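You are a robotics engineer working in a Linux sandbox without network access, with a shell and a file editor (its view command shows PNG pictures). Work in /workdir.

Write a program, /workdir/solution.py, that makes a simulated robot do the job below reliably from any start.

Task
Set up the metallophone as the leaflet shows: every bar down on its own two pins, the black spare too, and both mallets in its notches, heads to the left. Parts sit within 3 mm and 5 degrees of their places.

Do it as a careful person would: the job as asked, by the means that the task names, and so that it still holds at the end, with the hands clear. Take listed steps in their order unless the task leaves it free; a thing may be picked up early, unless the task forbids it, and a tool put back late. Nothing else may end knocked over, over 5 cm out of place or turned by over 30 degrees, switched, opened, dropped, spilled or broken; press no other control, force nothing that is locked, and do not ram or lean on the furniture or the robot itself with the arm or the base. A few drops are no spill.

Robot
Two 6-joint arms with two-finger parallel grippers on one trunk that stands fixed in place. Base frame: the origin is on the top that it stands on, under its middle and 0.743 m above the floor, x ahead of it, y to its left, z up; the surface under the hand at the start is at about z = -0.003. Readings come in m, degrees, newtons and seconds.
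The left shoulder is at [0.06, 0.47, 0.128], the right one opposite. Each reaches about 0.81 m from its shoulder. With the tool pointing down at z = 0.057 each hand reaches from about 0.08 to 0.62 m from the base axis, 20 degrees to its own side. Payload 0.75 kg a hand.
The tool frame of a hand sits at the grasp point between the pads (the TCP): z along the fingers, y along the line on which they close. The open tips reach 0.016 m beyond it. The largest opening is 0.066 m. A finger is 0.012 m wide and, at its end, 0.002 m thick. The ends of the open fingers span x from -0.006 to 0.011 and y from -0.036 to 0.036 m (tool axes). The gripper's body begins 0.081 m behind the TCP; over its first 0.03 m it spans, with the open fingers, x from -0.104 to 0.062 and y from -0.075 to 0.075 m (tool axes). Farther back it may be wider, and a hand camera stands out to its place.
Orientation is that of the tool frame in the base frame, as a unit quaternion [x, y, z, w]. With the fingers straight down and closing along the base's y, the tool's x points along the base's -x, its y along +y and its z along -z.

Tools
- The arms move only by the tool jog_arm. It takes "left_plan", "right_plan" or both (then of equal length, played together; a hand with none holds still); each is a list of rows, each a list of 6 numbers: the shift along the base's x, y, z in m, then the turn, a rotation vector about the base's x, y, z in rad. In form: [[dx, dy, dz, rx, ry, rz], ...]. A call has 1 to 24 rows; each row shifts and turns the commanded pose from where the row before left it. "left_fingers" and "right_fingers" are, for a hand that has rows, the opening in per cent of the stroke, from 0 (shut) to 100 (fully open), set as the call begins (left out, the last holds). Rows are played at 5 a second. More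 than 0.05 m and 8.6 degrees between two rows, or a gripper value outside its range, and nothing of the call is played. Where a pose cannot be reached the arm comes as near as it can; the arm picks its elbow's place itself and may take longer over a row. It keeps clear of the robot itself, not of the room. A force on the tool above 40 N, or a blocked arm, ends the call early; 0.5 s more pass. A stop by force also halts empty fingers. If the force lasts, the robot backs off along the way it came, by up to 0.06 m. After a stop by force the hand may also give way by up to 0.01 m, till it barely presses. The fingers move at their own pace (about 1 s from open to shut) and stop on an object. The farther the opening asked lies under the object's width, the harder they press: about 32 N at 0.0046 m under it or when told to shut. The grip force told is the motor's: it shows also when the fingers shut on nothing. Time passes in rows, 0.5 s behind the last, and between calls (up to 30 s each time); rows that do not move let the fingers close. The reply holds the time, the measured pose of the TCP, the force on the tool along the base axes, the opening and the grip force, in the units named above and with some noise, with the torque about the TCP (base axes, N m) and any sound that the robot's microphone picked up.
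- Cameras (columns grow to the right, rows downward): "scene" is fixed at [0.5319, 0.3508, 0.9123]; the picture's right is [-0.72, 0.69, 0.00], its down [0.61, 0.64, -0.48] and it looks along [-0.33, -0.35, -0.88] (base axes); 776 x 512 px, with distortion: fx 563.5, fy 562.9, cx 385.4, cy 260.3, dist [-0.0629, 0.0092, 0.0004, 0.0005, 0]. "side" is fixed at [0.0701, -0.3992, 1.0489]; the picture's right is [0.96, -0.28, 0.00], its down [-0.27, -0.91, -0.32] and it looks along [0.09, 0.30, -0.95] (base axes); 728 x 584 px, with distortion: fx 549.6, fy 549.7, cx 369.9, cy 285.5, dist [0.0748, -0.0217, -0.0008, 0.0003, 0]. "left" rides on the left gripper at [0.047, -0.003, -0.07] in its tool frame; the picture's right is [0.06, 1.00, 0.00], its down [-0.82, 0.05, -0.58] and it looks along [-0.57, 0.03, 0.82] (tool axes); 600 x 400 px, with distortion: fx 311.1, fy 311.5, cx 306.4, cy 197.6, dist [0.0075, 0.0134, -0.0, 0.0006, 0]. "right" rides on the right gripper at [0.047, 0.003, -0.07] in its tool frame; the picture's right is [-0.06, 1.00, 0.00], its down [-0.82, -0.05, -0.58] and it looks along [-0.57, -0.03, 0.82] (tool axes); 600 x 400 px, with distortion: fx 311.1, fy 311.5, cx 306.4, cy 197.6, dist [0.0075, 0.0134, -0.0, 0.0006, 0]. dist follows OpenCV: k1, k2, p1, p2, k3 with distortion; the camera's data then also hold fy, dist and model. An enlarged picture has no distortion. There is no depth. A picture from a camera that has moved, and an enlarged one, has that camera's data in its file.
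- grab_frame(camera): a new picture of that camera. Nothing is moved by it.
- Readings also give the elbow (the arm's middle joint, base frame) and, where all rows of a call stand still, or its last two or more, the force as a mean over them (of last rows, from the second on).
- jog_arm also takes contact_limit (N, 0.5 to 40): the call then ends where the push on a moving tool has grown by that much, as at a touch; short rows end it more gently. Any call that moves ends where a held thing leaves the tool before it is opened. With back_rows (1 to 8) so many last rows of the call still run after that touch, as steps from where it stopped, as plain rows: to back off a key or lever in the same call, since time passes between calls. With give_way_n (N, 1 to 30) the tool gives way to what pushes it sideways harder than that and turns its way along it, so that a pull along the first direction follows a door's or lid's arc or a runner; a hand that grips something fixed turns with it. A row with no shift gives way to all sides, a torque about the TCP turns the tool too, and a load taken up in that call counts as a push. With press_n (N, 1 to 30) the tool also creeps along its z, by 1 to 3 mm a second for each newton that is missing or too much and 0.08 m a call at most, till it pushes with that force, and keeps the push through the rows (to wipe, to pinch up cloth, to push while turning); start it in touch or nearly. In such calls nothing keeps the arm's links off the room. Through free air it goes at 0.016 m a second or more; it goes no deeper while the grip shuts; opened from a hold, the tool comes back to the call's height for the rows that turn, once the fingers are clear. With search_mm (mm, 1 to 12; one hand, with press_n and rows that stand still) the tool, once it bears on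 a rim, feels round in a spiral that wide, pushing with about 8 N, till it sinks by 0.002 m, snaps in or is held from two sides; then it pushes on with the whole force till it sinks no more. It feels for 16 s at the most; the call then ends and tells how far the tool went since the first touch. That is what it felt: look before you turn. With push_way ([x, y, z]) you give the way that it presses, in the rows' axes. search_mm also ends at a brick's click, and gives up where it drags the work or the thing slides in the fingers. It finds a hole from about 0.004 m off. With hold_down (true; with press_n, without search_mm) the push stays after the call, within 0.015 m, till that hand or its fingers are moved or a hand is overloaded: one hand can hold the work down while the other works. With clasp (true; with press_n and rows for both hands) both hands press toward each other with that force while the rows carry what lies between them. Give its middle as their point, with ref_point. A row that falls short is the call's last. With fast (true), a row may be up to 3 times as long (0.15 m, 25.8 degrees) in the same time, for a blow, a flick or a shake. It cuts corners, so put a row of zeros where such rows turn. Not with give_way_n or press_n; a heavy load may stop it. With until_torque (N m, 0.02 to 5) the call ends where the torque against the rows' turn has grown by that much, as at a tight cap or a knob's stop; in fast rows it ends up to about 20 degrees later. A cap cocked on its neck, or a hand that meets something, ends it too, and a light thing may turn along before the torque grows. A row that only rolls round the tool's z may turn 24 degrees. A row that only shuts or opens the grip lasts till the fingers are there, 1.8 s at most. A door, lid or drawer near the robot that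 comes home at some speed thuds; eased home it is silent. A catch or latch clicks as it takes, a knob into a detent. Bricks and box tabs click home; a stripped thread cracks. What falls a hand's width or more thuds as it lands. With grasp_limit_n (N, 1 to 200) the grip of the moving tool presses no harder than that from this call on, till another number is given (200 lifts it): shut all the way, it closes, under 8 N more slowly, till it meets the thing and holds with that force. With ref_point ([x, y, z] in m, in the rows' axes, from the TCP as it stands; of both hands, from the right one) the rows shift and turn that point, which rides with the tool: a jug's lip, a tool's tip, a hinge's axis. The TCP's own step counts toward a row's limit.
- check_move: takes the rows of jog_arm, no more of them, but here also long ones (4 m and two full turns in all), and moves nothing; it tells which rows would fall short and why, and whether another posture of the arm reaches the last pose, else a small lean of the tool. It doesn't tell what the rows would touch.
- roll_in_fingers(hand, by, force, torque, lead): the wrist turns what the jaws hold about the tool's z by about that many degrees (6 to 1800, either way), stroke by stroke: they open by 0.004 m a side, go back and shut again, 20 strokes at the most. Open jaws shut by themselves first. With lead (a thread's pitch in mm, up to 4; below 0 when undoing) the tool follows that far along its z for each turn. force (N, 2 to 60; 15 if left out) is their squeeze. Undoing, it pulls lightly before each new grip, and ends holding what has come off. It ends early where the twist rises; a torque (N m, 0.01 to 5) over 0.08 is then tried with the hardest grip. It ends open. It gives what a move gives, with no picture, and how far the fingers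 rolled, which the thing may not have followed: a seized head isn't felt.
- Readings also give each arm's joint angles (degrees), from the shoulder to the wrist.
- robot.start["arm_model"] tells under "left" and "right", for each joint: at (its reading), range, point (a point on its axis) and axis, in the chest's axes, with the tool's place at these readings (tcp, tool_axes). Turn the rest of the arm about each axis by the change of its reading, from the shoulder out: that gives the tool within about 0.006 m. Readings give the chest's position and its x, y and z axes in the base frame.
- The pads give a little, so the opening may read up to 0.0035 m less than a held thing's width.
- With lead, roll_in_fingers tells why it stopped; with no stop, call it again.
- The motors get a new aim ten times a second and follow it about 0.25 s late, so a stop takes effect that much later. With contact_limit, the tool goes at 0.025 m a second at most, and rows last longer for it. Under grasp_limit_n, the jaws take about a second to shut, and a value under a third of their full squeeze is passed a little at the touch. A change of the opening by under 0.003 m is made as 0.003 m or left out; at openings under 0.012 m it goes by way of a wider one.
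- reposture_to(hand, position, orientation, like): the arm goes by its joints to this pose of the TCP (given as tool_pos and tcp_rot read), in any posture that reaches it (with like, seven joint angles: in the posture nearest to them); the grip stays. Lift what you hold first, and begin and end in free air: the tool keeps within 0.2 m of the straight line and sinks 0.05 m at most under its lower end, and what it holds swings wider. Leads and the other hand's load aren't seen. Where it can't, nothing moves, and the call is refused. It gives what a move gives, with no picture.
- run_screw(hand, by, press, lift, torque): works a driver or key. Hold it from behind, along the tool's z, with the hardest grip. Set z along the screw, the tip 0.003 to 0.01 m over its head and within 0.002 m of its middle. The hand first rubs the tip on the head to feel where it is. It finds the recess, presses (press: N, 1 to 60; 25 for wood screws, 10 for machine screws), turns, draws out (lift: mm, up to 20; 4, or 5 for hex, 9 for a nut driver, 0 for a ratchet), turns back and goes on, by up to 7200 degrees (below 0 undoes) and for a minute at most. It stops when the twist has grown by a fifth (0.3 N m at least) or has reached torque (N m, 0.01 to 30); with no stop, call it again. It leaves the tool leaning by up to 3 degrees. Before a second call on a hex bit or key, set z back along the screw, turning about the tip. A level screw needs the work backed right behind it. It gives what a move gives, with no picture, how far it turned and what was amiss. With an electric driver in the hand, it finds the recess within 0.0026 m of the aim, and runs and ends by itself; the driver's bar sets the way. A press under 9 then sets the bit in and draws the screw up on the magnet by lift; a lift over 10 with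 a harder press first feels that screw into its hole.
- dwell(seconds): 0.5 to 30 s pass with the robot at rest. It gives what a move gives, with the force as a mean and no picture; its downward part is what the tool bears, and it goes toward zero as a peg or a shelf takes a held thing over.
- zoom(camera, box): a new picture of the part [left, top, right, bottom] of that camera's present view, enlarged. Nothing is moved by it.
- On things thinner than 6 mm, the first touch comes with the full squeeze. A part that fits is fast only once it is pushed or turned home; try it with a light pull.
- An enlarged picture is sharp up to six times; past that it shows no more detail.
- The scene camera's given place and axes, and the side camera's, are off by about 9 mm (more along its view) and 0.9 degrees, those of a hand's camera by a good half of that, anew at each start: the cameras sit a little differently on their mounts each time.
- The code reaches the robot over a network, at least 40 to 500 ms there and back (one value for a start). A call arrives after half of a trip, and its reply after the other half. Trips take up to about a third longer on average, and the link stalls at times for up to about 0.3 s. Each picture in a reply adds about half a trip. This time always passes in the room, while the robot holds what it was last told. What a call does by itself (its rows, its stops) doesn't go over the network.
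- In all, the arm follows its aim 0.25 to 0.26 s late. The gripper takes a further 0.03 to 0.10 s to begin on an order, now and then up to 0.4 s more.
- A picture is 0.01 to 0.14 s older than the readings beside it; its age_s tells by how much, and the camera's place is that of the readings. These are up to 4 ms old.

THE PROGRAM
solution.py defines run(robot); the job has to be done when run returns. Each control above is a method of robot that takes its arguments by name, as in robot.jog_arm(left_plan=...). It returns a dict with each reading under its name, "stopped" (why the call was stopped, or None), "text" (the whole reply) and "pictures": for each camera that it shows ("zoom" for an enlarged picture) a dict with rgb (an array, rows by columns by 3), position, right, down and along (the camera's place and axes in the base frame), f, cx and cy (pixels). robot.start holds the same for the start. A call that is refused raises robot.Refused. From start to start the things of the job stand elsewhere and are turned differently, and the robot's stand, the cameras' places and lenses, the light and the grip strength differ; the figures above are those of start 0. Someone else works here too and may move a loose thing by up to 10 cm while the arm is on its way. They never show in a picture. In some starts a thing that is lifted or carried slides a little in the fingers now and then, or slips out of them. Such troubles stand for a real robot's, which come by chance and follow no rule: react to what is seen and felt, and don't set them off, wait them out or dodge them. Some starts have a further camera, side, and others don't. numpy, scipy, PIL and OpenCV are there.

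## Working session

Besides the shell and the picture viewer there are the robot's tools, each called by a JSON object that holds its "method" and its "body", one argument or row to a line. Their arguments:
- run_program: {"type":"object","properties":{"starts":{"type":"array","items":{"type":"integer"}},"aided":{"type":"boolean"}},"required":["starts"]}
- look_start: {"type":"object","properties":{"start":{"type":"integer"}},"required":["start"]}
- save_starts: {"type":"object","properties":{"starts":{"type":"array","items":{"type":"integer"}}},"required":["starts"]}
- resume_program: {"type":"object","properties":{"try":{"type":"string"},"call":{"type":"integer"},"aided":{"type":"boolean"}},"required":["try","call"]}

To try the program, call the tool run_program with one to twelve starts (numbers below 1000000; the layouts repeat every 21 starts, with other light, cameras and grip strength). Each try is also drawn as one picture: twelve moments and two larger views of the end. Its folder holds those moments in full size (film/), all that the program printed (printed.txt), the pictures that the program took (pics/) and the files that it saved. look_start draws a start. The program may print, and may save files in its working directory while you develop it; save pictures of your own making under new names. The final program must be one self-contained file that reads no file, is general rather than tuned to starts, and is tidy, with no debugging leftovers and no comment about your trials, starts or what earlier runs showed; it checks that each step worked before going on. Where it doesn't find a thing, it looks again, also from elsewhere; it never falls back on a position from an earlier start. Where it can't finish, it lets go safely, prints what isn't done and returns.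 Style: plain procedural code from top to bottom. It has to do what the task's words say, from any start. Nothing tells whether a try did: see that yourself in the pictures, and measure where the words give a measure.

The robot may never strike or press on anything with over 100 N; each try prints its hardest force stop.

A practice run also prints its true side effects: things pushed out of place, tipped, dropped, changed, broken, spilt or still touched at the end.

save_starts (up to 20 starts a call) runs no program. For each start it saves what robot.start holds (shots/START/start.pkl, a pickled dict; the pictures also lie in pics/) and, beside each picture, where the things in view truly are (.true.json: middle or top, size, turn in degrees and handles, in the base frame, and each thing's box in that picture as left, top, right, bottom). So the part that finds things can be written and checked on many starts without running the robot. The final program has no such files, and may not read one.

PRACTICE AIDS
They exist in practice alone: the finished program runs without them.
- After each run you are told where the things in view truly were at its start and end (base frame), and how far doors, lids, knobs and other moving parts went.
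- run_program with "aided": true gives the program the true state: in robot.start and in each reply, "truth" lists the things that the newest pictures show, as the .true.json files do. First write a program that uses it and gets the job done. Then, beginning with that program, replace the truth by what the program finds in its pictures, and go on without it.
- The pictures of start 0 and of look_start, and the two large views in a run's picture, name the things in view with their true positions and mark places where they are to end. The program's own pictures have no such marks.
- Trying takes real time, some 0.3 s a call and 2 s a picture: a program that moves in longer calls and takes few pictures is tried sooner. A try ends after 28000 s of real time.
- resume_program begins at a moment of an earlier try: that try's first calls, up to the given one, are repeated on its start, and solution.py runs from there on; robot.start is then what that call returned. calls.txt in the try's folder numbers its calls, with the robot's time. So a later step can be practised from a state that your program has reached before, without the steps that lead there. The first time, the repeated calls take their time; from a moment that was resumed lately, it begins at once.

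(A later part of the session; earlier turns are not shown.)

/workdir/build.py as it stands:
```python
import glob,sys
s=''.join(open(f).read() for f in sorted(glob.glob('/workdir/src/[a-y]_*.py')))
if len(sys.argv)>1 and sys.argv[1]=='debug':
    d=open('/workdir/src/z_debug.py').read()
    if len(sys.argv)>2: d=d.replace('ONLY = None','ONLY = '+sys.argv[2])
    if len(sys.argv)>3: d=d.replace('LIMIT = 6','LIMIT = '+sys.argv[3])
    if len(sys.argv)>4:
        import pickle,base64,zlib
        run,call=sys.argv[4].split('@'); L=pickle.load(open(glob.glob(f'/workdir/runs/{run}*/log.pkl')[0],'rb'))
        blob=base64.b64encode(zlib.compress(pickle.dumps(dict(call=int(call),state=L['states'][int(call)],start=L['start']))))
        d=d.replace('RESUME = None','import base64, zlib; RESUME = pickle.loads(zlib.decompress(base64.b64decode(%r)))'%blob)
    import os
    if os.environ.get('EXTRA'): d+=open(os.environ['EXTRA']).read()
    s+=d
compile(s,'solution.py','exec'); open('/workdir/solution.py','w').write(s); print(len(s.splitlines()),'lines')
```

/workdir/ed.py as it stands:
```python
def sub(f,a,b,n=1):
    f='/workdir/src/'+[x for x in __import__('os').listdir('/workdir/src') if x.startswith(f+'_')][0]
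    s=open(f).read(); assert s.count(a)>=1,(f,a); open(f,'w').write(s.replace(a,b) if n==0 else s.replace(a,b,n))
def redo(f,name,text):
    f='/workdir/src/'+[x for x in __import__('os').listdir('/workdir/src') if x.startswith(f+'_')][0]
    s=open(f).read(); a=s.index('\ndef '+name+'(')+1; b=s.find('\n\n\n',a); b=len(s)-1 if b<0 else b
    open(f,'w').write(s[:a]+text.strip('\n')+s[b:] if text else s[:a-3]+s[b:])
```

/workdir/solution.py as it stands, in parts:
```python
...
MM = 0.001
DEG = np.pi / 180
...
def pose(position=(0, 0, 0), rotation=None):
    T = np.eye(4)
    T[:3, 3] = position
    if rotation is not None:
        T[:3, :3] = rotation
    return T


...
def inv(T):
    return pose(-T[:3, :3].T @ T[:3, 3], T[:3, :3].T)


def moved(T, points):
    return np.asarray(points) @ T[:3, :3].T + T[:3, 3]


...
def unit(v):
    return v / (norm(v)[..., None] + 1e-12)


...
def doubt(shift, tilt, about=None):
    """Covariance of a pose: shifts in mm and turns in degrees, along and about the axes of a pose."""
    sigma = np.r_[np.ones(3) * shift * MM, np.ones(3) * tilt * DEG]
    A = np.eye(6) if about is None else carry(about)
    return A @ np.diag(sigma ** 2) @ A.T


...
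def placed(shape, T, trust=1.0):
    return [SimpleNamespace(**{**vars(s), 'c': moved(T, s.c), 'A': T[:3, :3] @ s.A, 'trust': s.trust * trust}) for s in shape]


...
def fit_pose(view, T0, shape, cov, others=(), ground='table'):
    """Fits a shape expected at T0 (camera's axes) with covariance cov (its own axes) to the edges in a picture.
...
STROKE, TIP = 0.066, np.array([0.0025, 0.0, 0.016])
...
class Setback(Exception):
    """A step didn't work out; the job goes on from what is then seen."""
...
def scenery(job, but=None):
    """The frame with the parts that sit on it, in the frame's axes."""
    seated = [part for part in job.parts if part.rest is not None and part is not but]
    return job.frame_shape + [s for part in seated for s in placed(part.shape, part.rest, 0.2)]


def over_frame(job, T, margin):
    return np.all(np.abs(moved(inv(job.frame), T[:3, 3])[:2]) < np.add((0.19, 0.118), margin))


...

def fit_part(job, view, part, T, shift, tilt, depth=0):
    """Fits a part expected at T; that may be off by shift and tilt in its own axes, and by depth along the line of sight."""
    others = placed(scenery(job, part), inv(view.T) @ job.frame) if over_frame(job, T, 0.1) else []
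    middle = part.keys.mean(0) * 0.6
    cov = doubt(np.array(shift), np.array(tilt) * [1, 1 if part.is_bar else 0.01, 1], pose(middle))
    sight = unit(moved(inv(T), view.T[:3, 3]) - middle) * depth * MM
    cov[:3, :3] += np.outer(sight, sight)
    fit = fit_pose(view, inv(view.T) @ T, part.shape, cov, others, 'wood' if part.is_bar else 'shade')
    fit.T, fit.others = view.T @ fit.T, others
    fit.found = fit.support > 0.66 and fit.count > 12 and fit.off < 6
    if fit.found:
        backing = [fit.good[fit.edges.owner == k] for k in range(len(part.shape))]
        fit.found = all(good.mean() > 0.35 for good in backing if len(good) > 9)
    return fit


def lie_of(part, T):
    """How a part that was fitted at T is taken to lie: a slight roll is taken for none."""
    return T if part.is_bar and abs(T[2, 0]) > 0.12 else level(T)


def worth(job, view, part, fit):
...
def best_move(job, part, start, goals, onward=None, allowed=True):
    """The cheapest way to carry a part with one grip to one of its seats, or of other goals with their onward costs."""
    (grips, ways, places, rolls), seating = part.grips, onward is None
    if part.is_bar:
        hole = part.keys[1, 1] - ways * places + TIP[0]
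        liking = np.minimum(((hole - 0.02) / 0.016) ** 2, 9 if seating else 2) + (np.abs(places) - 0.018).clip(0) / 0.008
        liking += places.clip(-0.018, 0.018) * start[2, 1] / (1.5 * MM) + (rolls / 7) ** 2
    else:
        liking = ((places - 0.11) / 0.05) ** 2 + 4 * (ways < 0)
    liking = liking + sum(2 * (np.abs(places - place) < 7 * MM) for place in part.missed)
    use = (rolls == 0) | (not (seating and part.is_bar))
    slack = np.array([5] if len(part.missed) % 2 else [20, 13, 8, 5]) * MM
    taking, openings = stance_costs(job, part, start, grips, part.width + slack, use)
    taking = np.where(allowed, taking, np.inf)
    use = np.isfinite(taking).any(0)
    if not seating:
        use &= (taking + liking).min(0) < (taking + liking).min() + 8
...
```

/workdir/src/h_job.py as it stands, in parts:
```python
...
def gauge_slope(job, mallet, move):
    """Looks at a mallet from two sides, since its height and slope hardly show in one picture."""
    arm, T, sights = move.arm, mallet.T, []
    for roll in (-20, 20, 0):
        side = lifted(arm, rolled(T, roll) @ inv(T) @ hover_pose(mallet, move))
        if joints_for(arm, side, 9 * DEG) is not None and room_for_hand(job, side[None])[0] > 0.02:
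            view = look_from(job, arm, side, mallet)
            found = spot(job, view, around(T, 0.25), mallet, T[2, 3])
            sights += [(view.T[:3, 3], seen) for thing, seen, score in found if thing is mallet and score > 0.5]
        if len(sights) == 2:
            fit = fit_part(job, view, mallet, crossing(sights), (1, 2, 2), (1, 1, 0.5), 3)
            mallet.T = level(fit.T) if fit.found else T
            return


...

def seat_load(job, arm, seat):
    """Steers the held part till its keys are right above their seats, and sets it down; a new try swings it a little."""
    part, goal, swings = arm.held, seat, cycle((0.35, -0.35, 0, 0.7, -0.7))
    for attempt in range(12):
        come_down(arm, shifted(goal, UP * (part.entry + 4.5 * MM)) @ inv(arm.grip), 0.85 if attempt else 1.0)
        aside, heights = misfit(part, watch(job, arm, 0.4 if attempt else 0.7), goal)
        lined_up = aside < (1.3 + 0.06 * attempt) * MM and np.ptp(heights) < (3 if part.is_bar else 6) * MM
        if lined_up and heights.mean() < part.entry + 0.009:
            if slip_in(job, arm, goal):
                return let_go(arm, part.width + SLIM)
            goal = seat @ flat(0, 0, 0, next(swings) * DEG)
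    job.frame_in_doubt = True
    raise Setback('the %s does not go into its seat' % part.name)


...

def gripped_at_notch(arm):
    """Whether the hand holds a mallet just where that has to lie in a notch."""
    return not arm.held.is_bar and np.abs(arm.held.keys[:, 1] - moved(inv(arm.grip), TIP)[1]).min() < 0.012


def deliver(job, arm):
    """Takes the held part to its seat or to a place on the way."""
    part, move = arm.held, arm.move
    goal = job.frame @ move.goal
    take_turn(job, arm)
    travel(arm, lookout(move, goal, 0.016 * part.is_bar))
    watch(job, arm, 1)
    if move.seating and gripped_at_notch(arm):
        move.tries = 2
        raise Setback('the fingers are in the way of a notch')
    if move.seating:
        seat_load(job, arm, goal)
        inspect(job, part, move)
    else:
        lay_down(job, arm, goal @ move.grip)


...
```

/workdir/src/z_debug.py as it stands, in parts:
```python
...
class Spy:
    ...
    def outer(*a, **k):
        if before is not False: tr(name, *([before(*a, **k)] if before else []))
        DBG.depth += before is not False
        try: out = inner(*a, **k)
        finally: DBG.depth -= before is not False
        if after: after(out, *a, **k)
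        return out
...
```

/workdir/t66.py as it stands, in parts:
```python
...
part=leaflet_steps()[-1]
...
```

```bash
cd /workdir && cat > e9.py <<'E'
from ed import *
redo('f','fit_part','''
def fit_part(job, view, part, T, shift, tilt, depth=0):
    """Fits a part expected at T; that may be off by shift and tilt in its own axes, and by depth along the line of sight.

    A part in a hand tilts about the fingertips, and of its two holes only one has to show.
    """
    others = placed(scenery(job, part), inv(view.T) @ job.frame) if over_frame(job, T, 0.1) else []
    tips = [moved(inv(arm.grip), TIP) * [0, 1, 0] for arm in job.arms if arm.held is part]
    middle = tips[0] if tips else part.keys.mean(0) * 0.6
    cov = doubt(np.array(shift), np.array(tilt) * [1, 1 if part.is_bar else 0.01, 1], pose(middle))
    sight = unit(moved(inv(T), view.T[:3, 3]) - middle) * depth * MM
    cov[:3, :3] += np.outer(sight, sight)
    fit = fit_pose(view, inv(view.T) @ T, part.shape, cov, others, 'wood' if part.is_bar else 'shade')
    fit.T, fit.others = view.T @ fit.T, others
    fit.found = fit.support > 0.66 and fit.count > 12 and fit.off < 6
    if fit.found:
        backing = [fit.good[fit.edges.owner == k] for k in range(len(part.shape))]
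        shows = [good.mean() > 0.35 for good in backing if len(good) > 9]
        fit.found = all(shows) or (bool(tips) and sum(shows) > 1)
    return fit
''')
redo('h','gripped_at_notch','')
sub('h','''def seat_load(job, arm, seat):''','''def held_amiss(arm):
    """Whether the load has swung far in the fingers, or is a mallet that they hold just where it has to lie in a notch."""
    at_notch = not arm.held.is_bar and np.abs(arm.held.keys[:, 1] - moved(inv(arm.grip), TIP)[1]).min() < 0.012
    return at_notch or abs((arm.move.grip @ arm.grip)[2, 1]) > np.sin(18 * DEG)


def seat_load(job, arm, seat):''')
sub('h','''    for attempt in range(12):
''','''    for attempt in range(12):
        if held_amiss(arm):
            arm.move.tries = 2
            raise Setback('the %s has to be taken anew' % part.name)
''')
sub('h','''    if move.seating and gripped_at_notch(arm):
        move.tries = 2
        raise Setback('the fingers are in the way of a notch')
''','')
sub('g','''        liking = ((places - 0.11) / 0.05) ** 2 + 4 * (ways < 0)''','''        liking = ((places - (0.09 if part.missed else 0.11)) / 0.05) ** 2 + 4 * (ways < 0)''')
E
python3 e9.py && python3 build.py debug None 25 && grep -n "gripped_at_notch\|held_amiss" solution.py; sed -n '/^def deliver/,/^def get_ready/p' src/h_job.py; python3 -c "import ast;ast.parse(open('/workdir/solution.py').read())"
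```

```text
2188 lines
1797:def held_amiss(arm):
1807:        if held_amiss(arm):
def deliver(job, arm):
    """Takes the held part to its seat or to a place on the way."""
    part, move = arm.held, arm.move
    goal = job.frame @ move.goal
    take_turn(job, arm)
    travel(arm, lookout(move, goal, 0.016 * part.is_bar))
    watch(job, arm, 1)
    if move.seating:
        seat_load(job, arm, goal)
        inspect(job, part, move)
    else:
        lay_down(job, arm, goal @ move.grip)


def get_ready(job, part):
```

{"method": "run_program", "body": {
  "starts": [52,53,54,55,56,57,58,59,60,61,62,41]
}}

```text
start 52: the program ran to its end; ended at 1213 s after 560 calls; force stops 0; side effects: none; picture: runs/041_start52/film.png
truly, at the start (base frame, m): metallophone frame middle [0.305, 0.033, 0.025], turned -82.0 degrees; long red bar middle [0.281, 0.359, 0.015], turned 14.0 degrees; long orange bar middle [0.388, -0.321, 0.015], turned 20.0 degrees; long yellow bar middle [0.412, 0.392, 0.015], turned 14.0 degrees; long green bar middle [0.557, -0.259, 0.015], turned 20.0 degrees; long teal bar middle [0.193, 0.338, 0.015], turned 14.0 degrees; long blue bar middle [0.472, -0.29, 0.015], turned 20.0 degrees; long purple bar middle [0.455, 0.403, 0.015], turned 14.0 degrees; short red bar middle [0.514, -0.275, 0.015], turned 20.0 degrees; short orange bar middle [0.324, 0.37, 0.015], turned 14.0 degrees; short yellow bar middle [0.345, -0.337, 0.015], turned 20.0 degrees; short green bar middle [0.599, -0.244, 0.015], turned 20.0 degrees; short teal bar middle [0.237, 0.349, 0.015], turned 14.0 degrees; short blue bar middle [0.43, -0.306, 0.015], turned 20.0 degrees; spare black bar middle [0.368, 0.381, 0.015], turned 14.0 degrees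; ball mallet middle [0.463, 0.066, 0.017], turned -79.0 degrees
truly, at the end (base frame, m): metallophone frame middle [0.305, 0.033, 0.025], turned -82.0 degrees; long red bar middle [0.311, 0.197, 0.043], turned -83.0 degrees; long orange bar middle [0.314, 0.171, 0.043], turned -82.0 degrees; long yellow bar middle [0.317, 0.144, 0.043], turned -83.0 degrees; long green bar middle [0.321, 0.118, 0.043], turned -82.0 degrees; long teal bar middle [0.324, 0.091, 0.043], turned -83.0 degrees; long blue bar middle [0.328, 0.064, 0.043], turned -82.0 degrees; long purple bar middle [0.332, 0.036, 0.043], turned -82.0 degrees; short red bar middle [0.335, 0.01, 0.043], turned -83.0 degrees; short orange bar middle [0.338, -0.017, 0.043], turned -82.0 degrees; short yellow bar middle [0.343, -0.043, 0.043], turned -83.0 degrees; short green bar middle [0.346, -0.07, 0.043], turned -83.0 degrees; short teal bar middle [0.349, -0.096, 0.043], turned -82.0 degrees; short blue bar middle [0.353, -0.124, 0.043], turned -82.0 degrees; spare black bar middle [0.423, -0.063, 0.023], turned -172.0 degrees; ball mallet middle [0.202, 0.017, 0.024], turned -82.0 degrees
The metallophone is set up.
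setbacks 0 calls 560 pics 177 robot time 1210 real 1751

start 53: the program ran to its end; ended at 1291 s after 622 calls; force stops 0; side effects: none; picture: runs/041_start53/film.png
truly, at the start (base frame, m): metallophone frame middle [0.312, -0.025, 0.02], turned -102.0 degrees; long red bar middle [0.312, 0.34, 0.009], turned -15.0 degrees; long orange bar middle [0.41, -0.393, 0.009], turned 18.0 degrees; long yellow bar middle [0.443, 0.305, 0.009], turned -15.0 degrees; long green bar middle [0.581, -0.337, 0.009], turned 18.0 degrees; long teal bar middle [0.225, 0.363, 0.009], turned -15.0 degrees; long blue bar middle [0.496, -0.365, 0.009], turned 18.0 degrees; long purple bar middle [0.486, 0.294, 0.009], turned -15.0 degrees; short red bar middle [0.539, -0.351, 0.009], turned 18.0 degrees; short orange bar middle [0.356, 0.328, 0.009], turned -15.0 degrees; short yellow bar middle [0.367, -0.406, 0.009], turned 18.0 degrees; short green bar middle [0.624, -0.323, 0.009], turned 18.0 degrees; short teal bar middle [0.269, 0.351, 0.009], turned -15.0 degrees; short blue bar middle [0.453, -0.379, 0.009], turned 18.0 degrees; spare black bar middle [0.399, 0.317, 0.009], turned -15.0 degrees; ball mallet middle [0.512, -0.025, 0.012], turned -95.0 degrees
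truly, at the end (base frame, m): metallophone frame middle [0.312, -0.024, 0.02], turned -102.0 degrees; long red bar middle [0.371, 0.129, 0.037], turned -101.0 degrees; long orange bar middle [0.366, 0.103, 0.037], turned -102.0 degrees; long yellow bar middle [0.36, 0.077, 0.037], turned -102.0 degrees; long green bar middle [0.355, 0.05, 0.037], turned -103.0 degrees; long teal bar middle [0.349, 0.024, 0.037], turned -102.0 degrees; long blue bar middle [0.343, -0.002, 0.037], turned -102.0 degrees; long purple bar middle [0.337, -0.029, 0.037], turned -102.0 degrees; short red bar middle [0.332, -0.055, 0.037], turned -102.0 degrees; short orange bar middle [0.326, -0.082, 0.037], turned -102.0 degrees; short yellow bar middle [0.322, -0.109, 0.037], turned -102.0 degrees; short green bar middle [0.316, -0.135, 0.037], turned -101.0 degrees; short teal bar middle [0.311, -0.161, 0.037], turned -101.0 degrees; short blue bar middle [0.304, -0.188, 0.037], turned -101.0 degrees; spare black bar middle [0.39, -0.156, 0.017], turned 168.0 degrees; ball mallet middle [0.21, -0.004, 0.019], turned -102.0 degrees
The metallophone is set up.
setbacks 0 calls 622 pics 196 robot time 1289 real 1855

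start 54: the program ran to its end; ended at 1164 s after 508 calls; force stops 0; side effects: none; picture: runs/041_start54/film.png
truly, at the start (base frame, m): metallophone frame middle [0.21, -0.036, 0.028], turned -80.0 degrees; long red bar middle [0.181, 0.29, 0.017], turned 19.0 degrees; long orange bar middle [0.308, -0.353, 0.017], turned -5.0 degrees; long yellow bar middle [0.308, 0.334, 0.017], turned 19.0 degrees; long green bar middle [0.487, -0.369, 0.017], turned -5.0 degrees; long teal bar middle [0.096, 0.261, 0.017], turned 19.0 degrees; long blue bar middle [0.398, -0.361, 0.017], turned -5.0 degrees; long purple bar middle [0.351, 0.349, 0.017], turned 19.0 degrees; short red bar middle [0.443, -0.365, 0.017], turned -5.0 degrees; short orange bar middle [0.223, 0.305, 0.017], turned 19.0 degrees; short yellow bar middle [0.263, -0.349, 0.017], turned -5.0 degrees; short green bar middle [0.532, -0.373, 0.017], turned -5.0 degrees; short teal bar middle [0.138, 0.275, 0.017], turned 19.0 degrees; short blue bar middle [0.353, -0.357, 0.017], turned -5.0 degrees; spare black bar middle [0.266, 0.32, 0.017], turned 19.0 degrees; ball mallet middle [0.369, -0.028, 0.02], turned -80.0 degrees
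truly, at the end (base frame, m): metallophone frame middle [0.21, -0.036, 0.028], turned -80.0 degrees; long red bar middle [0.209, 0.129, 0.045], turned -80.0 degrees; long orange bar middle [0.213, 0.102, 0.045], turned -80.0 degrees; long yellow bar middle [0.218, 0.076, 0.045], turned -80.0 degrees; long green bar middle [0.223, 0.049, 0.045], turned -80.0 degrees; long teal bar middle [0.228, 0.023, 0.045], turned -80.0 degrees; long blue bar middle [0.232, -0.004, 0.045], turned -80.0 degrees; long purple bar middle [0.236, -0.031, 0.045], turned -80.0 degrees; short red bar middle [0.241, -0.058, 0.045], turned -80.0 degrees; short orange bar middle [0.245, -0.084, 0.045], turned -80.0 degrees; short yellow bar middle [0.251, -0.11, 0.045], turned -80.0 degrees; short green bar middle [0.254, -0.137, 0.045], turned -80.0 degrees; short teal bar middle [0.258, -0.164, 0.045], turned -80.0 degrees; short blue bar middle [0.263, -0.191, 0.045], turned -80.0 degrees; spare black bar middle [0.33, -0.128, 0.025], turned -170.0 degrees; ball mallet middle [0.138, -0.049, 0.027], turned -81.0 degrees
Setback: the right arm was stopped: stopped in row 4 (right hand): the held thing left the tool; the commanded pose is now the measured one
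The metallophone is set up.
setbacks 1 calls 508 pics 158 robot time 1162 real 1628

start 55: the program ran to its end; ended at 1149 s after 533 calls; force stops 0; side effects: none; picture: runs/041_start55/film.png
truly, at the start (base frame, m): metallophone frame middle [0.279, -0.034, 0.022], turned -75.0 degrees; long red bar middle [0.19, 0.283, 0.012], turned 11.0 degrees; long orange bar middle [0.338, -0.372, 0.012], turned 25.0 degrees; long yellow bar middle [0.322, 0.31, 0.012], turned 11.0 degrees; long green bar middle [0.501, -0.296, 0.012], turned 25.0 degrees; long teal bar middle [0.102, 0.265, 0.012], turned 11.0 degrees; long blue bar middle [0.419, -0.334, 0.012], turned 25.0 degrees; long purple bar middle [0.366, 0.319, 0.012], turned 11.0 degrees; short red bar middle [0.46, -0.315, 0.012], turned 25.0 degrees; short orange bar middle [0.234, 0.292, 0.012], turned 11.0 degrees; short yellow bar middle [0.297, -0.392, 0.012], turned 25.0 degrees; short green bar middle [0.541, -0.277, 0.012], turned 25.0 degrees; short teal bar middle [0.146, 0.274, 0.012], turned 11.0 degrees; short blue bar middle [0.424, -0.431, -0.001], turned -135.0 degrees; spare black bar middle [0.278, 0.301, 0.012], turned 11.0 degrees; ball mallet middle [0.44, -0.021, 0.014], turned -78.0 degrees
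truly, at the end (base frame, m): metallophone frame middle [0.278, -0.034, 0.022], turned -75.0 degrees; long red bar middle [0.264, 0.129, 0.04], turned -76.0 degrees; long orange bar middle [0.269, 0.104, 0.04], turned -75.0 degrees; long yellow bar middle [0.277, 0.077, 0.04], turned -75.0 degrees; long green bar middle [0.284, 0.052, 0.04], turned -75.0 degrees; long teal bar middle [0.291, 0.026, 0.04], turned -75.0 degrees; long blue bar middle [0.297, -0.001, 0.04], turned -75.0 degrees; long purple bar middle [0.304, -0.026, 0.04], turned -75.0 degrees; short red bar middle [0.312, -0.053, 0.04], turned -75.0 degrees; short orange bar middle [0.318, -0.079, 0.04], turned -75.0 degrees; short yellow bar middle [0.326, -0.105, 0.04], turned -76.0 degrees; short green bar middle [0.332, -0.132, 0.04], turned -75.0 degrees; short teal bar middle [0.34, -0.157, 0.04], turned -75.0 degrees; short blue bar middle [0.346, -0.183, 0.04], turned -75.0 degrees; spare black bar middle [0.407, -0.115, 0.02], turned -165.0 degrees; ball mallet middle [0.208, -0.055, 0.021], turned -75.0 degrees
The metallophone is set up.
setbacks 0 calls 533 pics 163 robot time 1146 real 1660

start 56: the program ran to its end; ended at 1509 s after 668 calls; force stops 0; side effects: none; picture: runs/041_start56/film.png
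truly, at the start (base frame, m): metallophone frame middle [0.256, -0.08, 0.019], turned -73.0 degrees; long red bar middle [0.275, 0.254, 0.009], turned 22.0 degrees; long orange bar middle [0.345, -0.387, 0.009], turned 10.0 degrees; long yellow bar middle [0.401, 0.304, 0.009], turned 22.0 degrees; long green bar middle [0.523, -0.355, 0.009], turned 10.0 degrees; long teal bar middle [0.192, 0.22, 0.009], turned 22.0 degrees; long blue bar middle [0.434, -0.371, 0.009], turned 10.0 degrees; long purple bar middle [0.442, 0.32, 0.009], turned 22.0 degrees; short red bar middle [0.478, -0.363, 0.009], turned 10.0 degrees; short orange bar middle [0.317, 0.27, 0.009], turned 22.0 degrees; short yellow bar middle [0.301, -0.394, 0.009], turned 10.0 degrees; short green bar middle [0.567, -0.348, 0.009], turned 10.0 degrees; short teal bar middle [0.233, 0.237, 0.009], turned 22.0 degrees; short blue bar middle [0.39, -0.379, 0.009], turned 10.0 degrees; spare black bar middle [0.359, 0.287, 0.009], turned 22.0 degrees; ball mallet middle [0.471, -0.103, 0.011], turned -77.0 degrees
truly, at the end (base frame, m): metallophone frame middle [0.256, -0.08, 0.019], turned -73.0 degrees; long red bar middle [0.236, 0.083, 0.037], turned -73.0 degrees; long orange bar middle [0.242, 0.058, 0.037], turned -73.0 degrees; long yellow bar middle [0.25, 0.032, 0.037], turned -73.0 degrees; long green bar middle [0.259, 0.007, 0.037], turned -73.0 degrees; long teal bar middle [0.266, -0.019, 0.037], turned -73.0 degrees; long blue bar middle [0.273, -0.045, 0.037], turned -73.0 degrees; long purple bar middle [0.282, -0.071, 0.037], turned -73.0 degrees; short red bar middle [0.291, -0.097, 0.037], turned -73.0 degrees; short orange bar middle [0.298, -0.123, 0.037], turned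 -72.0 degrees; short yellow bar middle [0.306, -0.148, 0.037], turned -73.0 degrees; short green bar middle [0.313, -0.175, 0.037], turned -74.0 degrees; short teal bar middle [0.321, -0.2, 0.037], turned -73.0 degrees; short blue bar middle [0.33, -0.226, 0.037], turned -73.0 degrees; spare black bar middle [0.387, -0.156, 0.017], turned -163.0 degrees; ball mallet middle [0.158, -0.11, 0.018], turned -73.0 degrees
Setback: the frame is not where it was
The metallophone is set up.
setbacks 1 calls 668 pics 216 robot time 1506 real 2098

start 57: the program ran to its end; ended at 1192 s after 547 calls; force stops 0; side effects: none; picture: runs/041_start57/film.png
truly, at the start (base frame, m): metallophone frame middle [0.269, -0.062, 0.026], turned 97.0 degrees; long red bar middle [0.398, 0.305, 0.016], turned 10.0 degrees; long orange bar middle [0.399, -0.34, 0.016], turned 10.0 degrees; long yellow bar middle [0.531, 0.328, 0.016], turned 10.0 degrees; long green bar middle [0.576, -0.308, 0.016], turned 10.0 degrees; long teal bar middle [0.31, 0.29, 0.016], turned 10.0 degrees; long blue bar middle [0.487, -0.324, 0.016], turned 10.0 degrees; long purple bar middle [0.576, 0.335, 0.016], turned 10.0 degrees; short red bar middle [0.531, -0.316, 0.016], turned 10.0 degrees; short orange bar middle [0.443, 0.313, 0.016], turned 10.0 degrees; short yellow bar middle [0.354, -0.347, 0.016], turned 10.0 degrees; short green bar middle [0.62, -0.3, 0.016], turned 10.0 degrees; short teal bar middle [0.354, 0.298, 0.016], turned 10.0 degrees; short blue bar middle [0.443, -0.332, 0.016], turned 10.0 degrees; spare black bar middle [0.487, 0.32, 0.016], turned 10.0 degrees; ball mallet middle [0.486, -0.095, 0.019], turned -91.0 degrees
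truly, at the end (base frame, m): metallophone frame middle [0.269, -0.062, 0.026], turned 97.0 degrees; long red bar middle [0.261, -0.227, 0.044], turned 97.0 degrees; long orange bar middle [0.258, -0.2, 0.044], turned 96.0 degrees; long yellow bar middle [0.255, -0.173, 0.044], turned 97.0 degrees; long green bar middle [0.252, -0.145, 0.044], turned 96.0 degrees; long teal bar middle [0.248, -0.12, 0.044], turned 97.0 degrees; long blue bar middle [0.246, -0.092, 0.044], turned 97.0 degrees; long purple bar middle [0.242, -0.066, 0.044], turned 97.0 degrees; short red bar middle [0.239, -0.039, 0.044], turned 97.0 degrees; short orange bar middle [0.235, -0.012, 0.044], turned 97.0 degrees; short yellow bar middle [0.234, 0.015, 0.044], turned 97.0 degrees; short green bar middle [0.231, 0.042, 0.044], turned 96.0 degrees; short teal bar middle [0.227, 0.068, 0.044], turned 97.0 degrees; short blue bar middle [0.224, 0.096, 0.044], turned 96.0 degrees; spare black bar middle [0.153, 0.038, 0.024], turned 7.0 degrees; ball mallet middle [0.34, -0.052, 0.026], turned 97.0 degrees
The metallophone is set up.
setbacks 0 calls 547 pics 173 robot time 1189 real 1722

start 58: the program ran to its end; ended at 1267 s after 489 calls; force stops 0; side effects: none; picture: runs/041_start58/film.png
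truly, at the start (base frame, m): metallophone frame middle [0.229, 0.093, 0.024], turned -86.0 degrees; long red bar middle [0.283, 0.468, 0.013], turned 4.0 degrees; long orange bar middle [0.177, -0.264, 0.013], turned 6.0 degrees; long yellow bar middle [0.418, 0.478, 0.013], turned 4.0 degrees; long green bar middle [0.356, -0.245, 0.013], turned 6.0 degrees; long teal bar middle [0.193, 0.461, 0.013], turned 4.0 degrees; long blue bar middle [0.267, -0.254, 0.013], turned 6.0 degrees; long purple bar middle [0.463, 0.482, 0.013], turned 4.0 degrees; short red bar middle [0.311, -0.249, 0.013], turned 6.0 degrees; short orange bar middle [0.328, 0.471, 0.013], turned 4.0 degrees; short yellow bar middle [0.132, -0.269, 0.013], turned 6.0 degrees; short green bar middle [0.401, -0.24, 0.013], turned 6.0 degrees; short teal bar middle [0.238, 0.464, 0.013], turned 4.0 degrees; short blue bar middle [0.222, -0.259, 0.013], turned 6.0 degrees; spare black bar middle [0.373, 0.475, 0.013], turned 4.0 degrees; ball mallet middle [0.412, 0.142, 0.016], turned -78.0 degrees
truly, at the end (base frame, m): metallophone frame middle [0.229, 0.094, 0.024], turned -86.0 degrees; long red bar middle [0.244, 0.258, 0.041], turned -86.0 degrees; long orange bar middle [0.245, 0.232, 0.041], turned -86.0 degrees; long yellow bar middle [0.248, 0.205, 0.041], turned -86.0 degrees; long green bar middle [0.248, 0.177, 0.041], turned -87.0 degrees; long teal bar middle [0.25, 0.15, 0.041], turned -85.0 degrees; long blue bar middle [0.252, 0.124, 0.041], turned -86.0 degrees; long purple bar middle [0.256, 0.097, 0.041], turned -86.0 degrees; short red bar middle [0.258, 0.07, 0.041], turned -85.0 degrees; short orange bar middle [0.259, 0.043, 0.041], turned -86.0 degrees; short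 yellow bar middle [0.262, 0.016, 0.041], turned -86.0 degrees; short green bar middle [0.263, -0.01, 0.041], turned -86.0 degrees; short teal bar middle [0.265, -0.037, 0.041], turned -86.0 degrees; short blue bar middle [0.267, -0.064, 0.041], turned -85.0 degrees; spare black bar middle [0.341, -0.009, 0.021], turned -175.0 degrees; ball mallet middle [0.157, 0.089, 0.023], turned -86.0 degrees
The metallophone is set up.
setbacks 0 calls 489 pics 149 robot time 1264 real 1658

start 59: the program ran to its end; ended at 1143 s after 528 calls; force stops 0; side effects: none; picture: runs/041_start59/film.png
truly, at the start (base frame, m): metallophone frame middle [0.248, 0.067, 0.025], turned -89.0 degrees; long red bar middle [0.282, 0.376, 0.014], turned -3.0 degrees; long orange bar middle [0.17, -0.228, 0.014], turned -12.0 degrees; long yellow bar middle [0.417, 0.369, 0.014], turned -3.0 degrees; long green bar middle [0.346, -0.266, 0.014], turned -12.0 degrees; long teal bar middle [0.192, 0.38, 0.014], turned -3.0 degrees; long blue bar middle [0.258, -0.247, 0.014], turned -12.0 degrees; long purple bar middle [0.462, 0.366, 0.014], turned -3.0 degrees; short red bar middle [0.302, -0.256, 0.014], turned -12.0 degrees; short orange bar middle [0.327, 0.373, 0.014], turned -3.0 degrees; short yellow bar middle [0.126, -0.219, 0.014], turned -12.0 degrees; short green bar middle [0.39, -0.275, 0.014], turned -12.0 degrees; short teal bar middle [0.237, 0.378, 0.014], turned -3.0 degrees; short blue bar middle [0.22, -0.284, 0.013], turned 165.0 degrees; spare black bar middle [0.372, 0.371, 0.014], turned -3.0 degrees; ball mallet middle [0.443, 0.015, 0.017], turned -82.0 degrees
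truly, at the end (base frame, m): metallophone frame middle [0.248, 0.067, 0.025], turned -89.0 degrees; long red bar middle [0.27, 0.23, 0.042], turned -89.0 degrees; long orange bar middle [0.272, 0.204, 0.042], turned -89.0 degrees; long yellow bar middle [0.272, 0.176, 0.042], turned -89.0 degrees; long green bar middle [0.273, 0.15, 0.042], turned -89.0 degrees; long teal bar middle [0.274, 0.123, 0.042], turned -89.0 degrees; long blue bar middle [0.274, 0.095, 0.042], turned -89.0 degrees; long purple bar middle [0.274, 0.069, 0.042], turned -88.0 degrees; short red bar middle [0.276, 0.042, 0.042], turned -89.0 degrees; short orange bar middle [0.278, 0.015, 0.042], turned -89.0 degrees; short yellow bar middle [0.278, -0.012, 0.042], turned -89.0 degrees; short green bar middle [0.279, -0.039, 0.042], turned -89.0 degrees; short teal bar middle [0.278, -0.066, 0.042], turned -89.0 degrees; short blue bar middle [0.279, -0.093, 0.042], turned -88.0 degrees; spare black bar middle [0.355, -0.042, 0.022], turned -178.0 degrees; ball mallet middle [0.145, 0.063, 0.024], turned -89.0 degrees
The metallophone is set up.
setbacks 0 calls 528 pics 163 robot time 1141 real 1628

start 60: the program ran to its end; ended at 1446 s after 655 calls; force stops 0; side effects: none; picture: runs/041_start60/film.png
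truly, at the start (base frame, m): metallophone frame middle [0.243, -0.021, 0.025], turned -88.0 degrees; long red bar middle [0.17, 0.314, 0.015], turned 19.0 degrees; long orange bar middle [0.392, -0.32, 0.015], turned 11.0 degrees; long yellow bar middle [0.297, 0.358, 0.015], turned 19.0 degrees; long green bar middle [0.569, -0.286, 0.015], turned 11.0 degrees; long teal bar middle [0.085, 0.284, 0.015], turned 19.0 degrees; long blue bar middle [0.48, -0.303, 0.015], turned 11.0 degrees; long purple bar middle [0.34, 0.373, 0.015], turned 19.0 degrees; short red bar middle [0.525, -0.295, 0.015], turned 11.0 degrees; short orange bar middle [0.212, 0.328, 0.015], turned 19.0 degrees; short yellow bar middle [0.348, -0.329, 0.015], turned 11.0 degrees; short green bar middle [0.613, -0.278, 0.015], turned 11.0 degrees; short teal bar middle [0.127, 0.299, 0.015], turned 19.0 degrees; short blue bar middle [0.436, -0.312, 0.015], turned 11.0 degrees; spare black bar middle [0.255, 0.343, 0.015], turned 19.0 degrees; ball mallet middle [0.432, -0.035, 0.017], turned -81.0 degrees
truly, at the end (base frame, m): metallophone frame middle [0.243, -0.021, 0.025], turned -88.0 degrees; long red bar middle [0.265, 0.142, 0.043], turned -87.0 degrees; long orange bar middle [0.265, 0.116, 0.043], turned -88.0 degrees; long yellow bar middle [0.265, 0.087, 0.043], turned -88.0 degrees; long green bar middle [0.266, 0.062, 0.043], turned -88.0 degrees; long teal bar middle [0.267, 0.034, 0.043], turned -89.0 degrees; long blue bar middle [0.268, 0.008, 0.043], turned -88.0 degrees; long purple bar middle [0.27, -0.019, 0.043], turned -88.0 degrees; short red bar middle [0.27, -0.046, 0.043], turned -88.0 degrees; short orange bar middle [0.271, -0.073, 0.043], turned -87.0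 degrees; short yellow bar middle [0.273, -0.101, 0.043], turned -88.0 degrees; short green bar middle [0.273, -0.128, 0.043], turned -88.0 degrees; short teal bar middle [0.273, -0.154, 0.043], turned -88.0 degrees; short blue bar middle [0.274, -0.181, 0.043], turned -88.0 degrees; spare black bar middle [0.35, -0.13, 0.023], turned -178.0 degrees; ball mallet middle [0.139, -0.026, 0.024], turned -88.0 degrees
Setback: the long red bar has to be taken anew
Setback: the long red bar has to be taken anew
Setback: the long red bar has to be taken anew
Setback: the long red bar has to be taken anew
Setback: the long red bar has to be taken anew
Setback: the right arm was stopped: stopped in row 5 (right hand): the held thing left the tool; the commanded pose is now the measured one
The metallophone is set up.
setbacks 6 calls 655 pics 194 robot time 1444 real 1936

start 61: the program ran to its end; ended at 1408 s after 603 calls; force stops 0; side effects: none; picture: runs/041_start61/film.png
truly, at the start (base frame, m): metallophone frame middle [0.228, -0.076, 0.021], turned -90.0 degrees; long red bar middle [0.18, 0.281, 0.01], turned -8.0 degrees; long orange bar middle [0.245, -0.457, 0.01], turned 24.0 degrees; long yellow bar middle [0.314, 0.263, 0.01], turned -8.0 degrees; long green bar middle [0.409, -0.384, 0.01], turned 24.0 degrees; long teal bar middle [0.091, 0.293, 0.01], turned -8.0 degrees; long blue bar middle [0.327, -0.421, 0.01], turned 24.0 degrees; long purple bar middle [0.358, 0.257, 0.01], turned -8.0 degrees; short red bar middle [0.368, -0.402, 0.01], turned 24.0 degrees; short orange bar middle [0.224, 0.275, 0.01], turned -8.0 degrees; short yellow bar middle [0.203, -0.476, 0.01], turned 24.0 degrees; short green bar middle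 [0.45, -0.366, 0.01], turned 24.0 degrees; short teal bar middle [0.135, 0.287, 0.01], turned -8.0 degrees; short blue bar middle [0.331, -0.521, -0.003], turned 13.0 degrees; spare black bar middle [0.269, 0.269, 0.01], turned -8.0 degrees; ball mallet middle [0.399, -0.111, 0.013], turned -83.0 degrees
truly, at the end (base frame, m): metallophone frame middle [0.228, -0.075, 0.021], turned -90.0 degrees; long red bar middle [0.256, 0.088, 0.038], turned -90.0 degrees; long orange bar middle [0.255, 0.061, 0.038], turned -90.0 degrees; long yellow bar middle [0.256, 0.034, 0.038], turned -90.0 degrees; long green bar middle [0.255, 0.007, 0.038], turned -90.0 degrees; long teal bar middle [0.255, -0.02, 0.038], turned -90.0 degrees; long blue bar middle [0.256, -0.047, 0.038], turned -90.0 degrees; long purple bar middle [0.254, -0.074, 0.038], turned -90.0 degrees; short red bar middle [0.254, -0.101, 0.038], turned -90.0 degrees; short orange bar middle [0.254, -0.128, 0.038], turned -90.0 degrees; short yellow bar middle [0.255, -0.155, 0.038], turned -90.0 degrees; short green bar middle [0.254, -0.183, 0.038], turned -90.0 degrees; short teal bar middle [0.256, -0.209, 0.038], turned -90.0 degrees; short blue bar middle [0.255, -0.238, 0.038], turned -90.0 degrees; spare black bar middle [0.332, -0.188, 0.018], turned 180.0 degrees; ball mallet middle [0.123, -0.076, 0.02], turned -90.0 degrees
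The metallophone is set up.
setbacks 0 calls 603 pics 194 robot time 1405 real 1974

start 62: the program ran to its end; ended at 1132 s after 504 calls; force stops 0; side effects: none; picture: runs/041_start62/film.png
truly, at the start (base frame, m): metallophone frame middle [0.211, -0.027, 0.02], turned -75.0 degrees; long red bar middle [0.065, 0.263, 0.01], turned 27.0 degrees; long orange bar middle [0.315, -0.32, 0.01], turned 7.0 degrees; long yellow bar middle [0.185, 0.326, 0.01], turned 27.0 degrees; long green bar middle [0.494, -0.298, 0.01], turned 7.0 degrees; long teal bar middle [-0.014, 0.222, 0.01], turned 27.0 degrees; long blue bar middle [0.405, -0.309, 0.01], turned 7.0 degrees; long purple bar middle [0.225, 0.346, 0.01], turned 27.0 degrees; short red bar middle [0.449, -0.304, 0.01], turned 7.0 degrees; short orange bar middle [0.105, 0.284, 0.01], turned 27.0 degrees; short yellow bar middle [0.271, -0.325, 0.01], turned 7.0 degrees; short green bar middle [0.539, -0.293, 0.01], turned 7.0 degrees; short teal bar middle [0.025, 0.243, 0.01], turned 27.0 degrees; short blue bar middle [0.36, -0.314, 0.01], turned 7.0 degrees; spare black bar middle [0.145, 0.305, 0.01], turned 27.0 degrees; ball mallet middle [0.352, 0.112, 0.013], turned -75.0 degrees
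truly, at the end (base frame, m): metallophone frame middle [0.211, -0.027, 0.02], turned -75.0 degrees; long red bar middle [0.196, 0.137, 0.038], turned -76.0 degrees; long orange bar middle [0.203, 0.111, 0.038], turned -75.0 degrees; long yellow bar middle [0.209, 0.085, 0.038], turned -75.0 degrees; long green bar middle [0.215, 0.059, 0.038], turned -75.0 degrees; long teal bar middle [0.224, 0.033, 0.038], turned -76.0 degrees; long blue bar middle [0.231, 0.007, 0.038], turned -75.0 degrees; long purple bar middle [0.236, -0.019, 0.038], turned -75.0 degrees; short red bar middle [0.245, -0.045, 0.038], turned -75.0 degrees; short orange bar middle [0.251, -0.071, 0.038], turned -75.0 degrees; short yellow bar middle [0.259, -0.097, 0.038], turned -75.0 degrees; short green bar middle [0.265, -0.123, 0.038], turned -75.0 degrees; short teal bar middle [0.272, -0.15, 0.038], turned -75.0 degrees; short blue bar middle [0.279, -0.177, 0.038], turned -75.0 degrees; spare black bar middle [0.342, -0.108, 0.018], turned -165.0 degrees; ball mallet middle [0.141, -0.049, 0.02], turned -75.0 degrees
The metallophone is set up.
setbacks 0 calls 504 pics 153 robot time 1130 real 1605

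start 41: the program ran to its end; ended at 1342 s after 586 calls; force stops 0; side effects: none; picture: runs/041_start41/film.png
truly, at the start (base frame, m): metallophone frame middle [0.211, -0.027, 0.02], turned -75.0 degrees; long red bar middle [0.065, 0.263, 0.01], turned 27.0 degrees; long orange bar middle [0.315, -0.32, 0.01], turned 7.0 degrees; long yellow bar middle [0.185, 0.326, 0.01], turned 27.0 degrees; long green bar middle [0.494, -0.298, 0.01], turned 7.0 degrees; long teal bar middle [-0.014, 0.222, 0.01], turned 27.0 degrees; long blue bar middle [0.405, -0.309, 0.01], turned 7.0 degrees; long purple bar middle [0.225, 0.346, 0.01], turned 27.0 degrees; short red bar middle [0.449, -0.304, 0.01], turned 7.0 degrees; short orange bar middle [0.105, 0.284, 0.01], turned 27.0 degrees; short yellow bar middle [0.271, -0.325, 0.01], turned 7.0 degrees; short green bar middle [0.539, -0.293, 0.01], turned 7.0 degrees; short teal bar middle [0.025, 0.243, 0.01], turned 27.0 degrees; short blue bar middle [0.36, -0.314, 0.01], turned 7.0 degrees; spare black bar middle [0.145, 0.305, 0.01], turned 27.0 degrees; ball mallet middle [0.352, 0.112, 0.013], turned -75.0 degrees
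truly, at the end (base frame, m): metallophone frame middle [0.211, -0.026, 0.02], turned -75.0 degrees; long red bar middle [0.194, 0.138, 0.038], turned -75.0 degrees; long orange bar middle [0.201, 0.112, 0.038], turned -75.0 degrees; long yellow bar middle [0.209, 0.086, 0.038], turned -75.0 degrees; long green bar middle [0.216, 0.06, 0.038], turned -75.0 degrees; long teal bar middle [0.224, 0.034, 0.038], turned -75.0 degrees; long blue bar middle [0.231, 0.008, 0.038], turned -75.0 degrees; long purple bar middle [0.238, -0.019, 0.038], turned -76.0 degrees; short red bar middle [0.245, -0.044, 0.038], turned -75.0 degrees; short orange bar middle [0.252, -0.07, 0.038], turned -75.0 degrees; short yellow bar middle [0.259, -0.096, 0.038], turned -75.0 degrees; short green bar middle [0.265, -0.123, 0.038], turned -75.0 degrees; short teal bar middle [0.273, -0.148, 0.038], turned -75.0 degrees; short blue bar middle [0.279, -0.176, 0.038], turned -75.0 degrees; spare black bar middle [0.34, -0.108, 0.018], turned -165.0 degrees; ball mallet middle [0.11, -0.055, 0.02], turned -75.0 degrees
The metallophone is set up.
setbacks 0 calls 586 pics 186 robot time 1340 real 1826
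```

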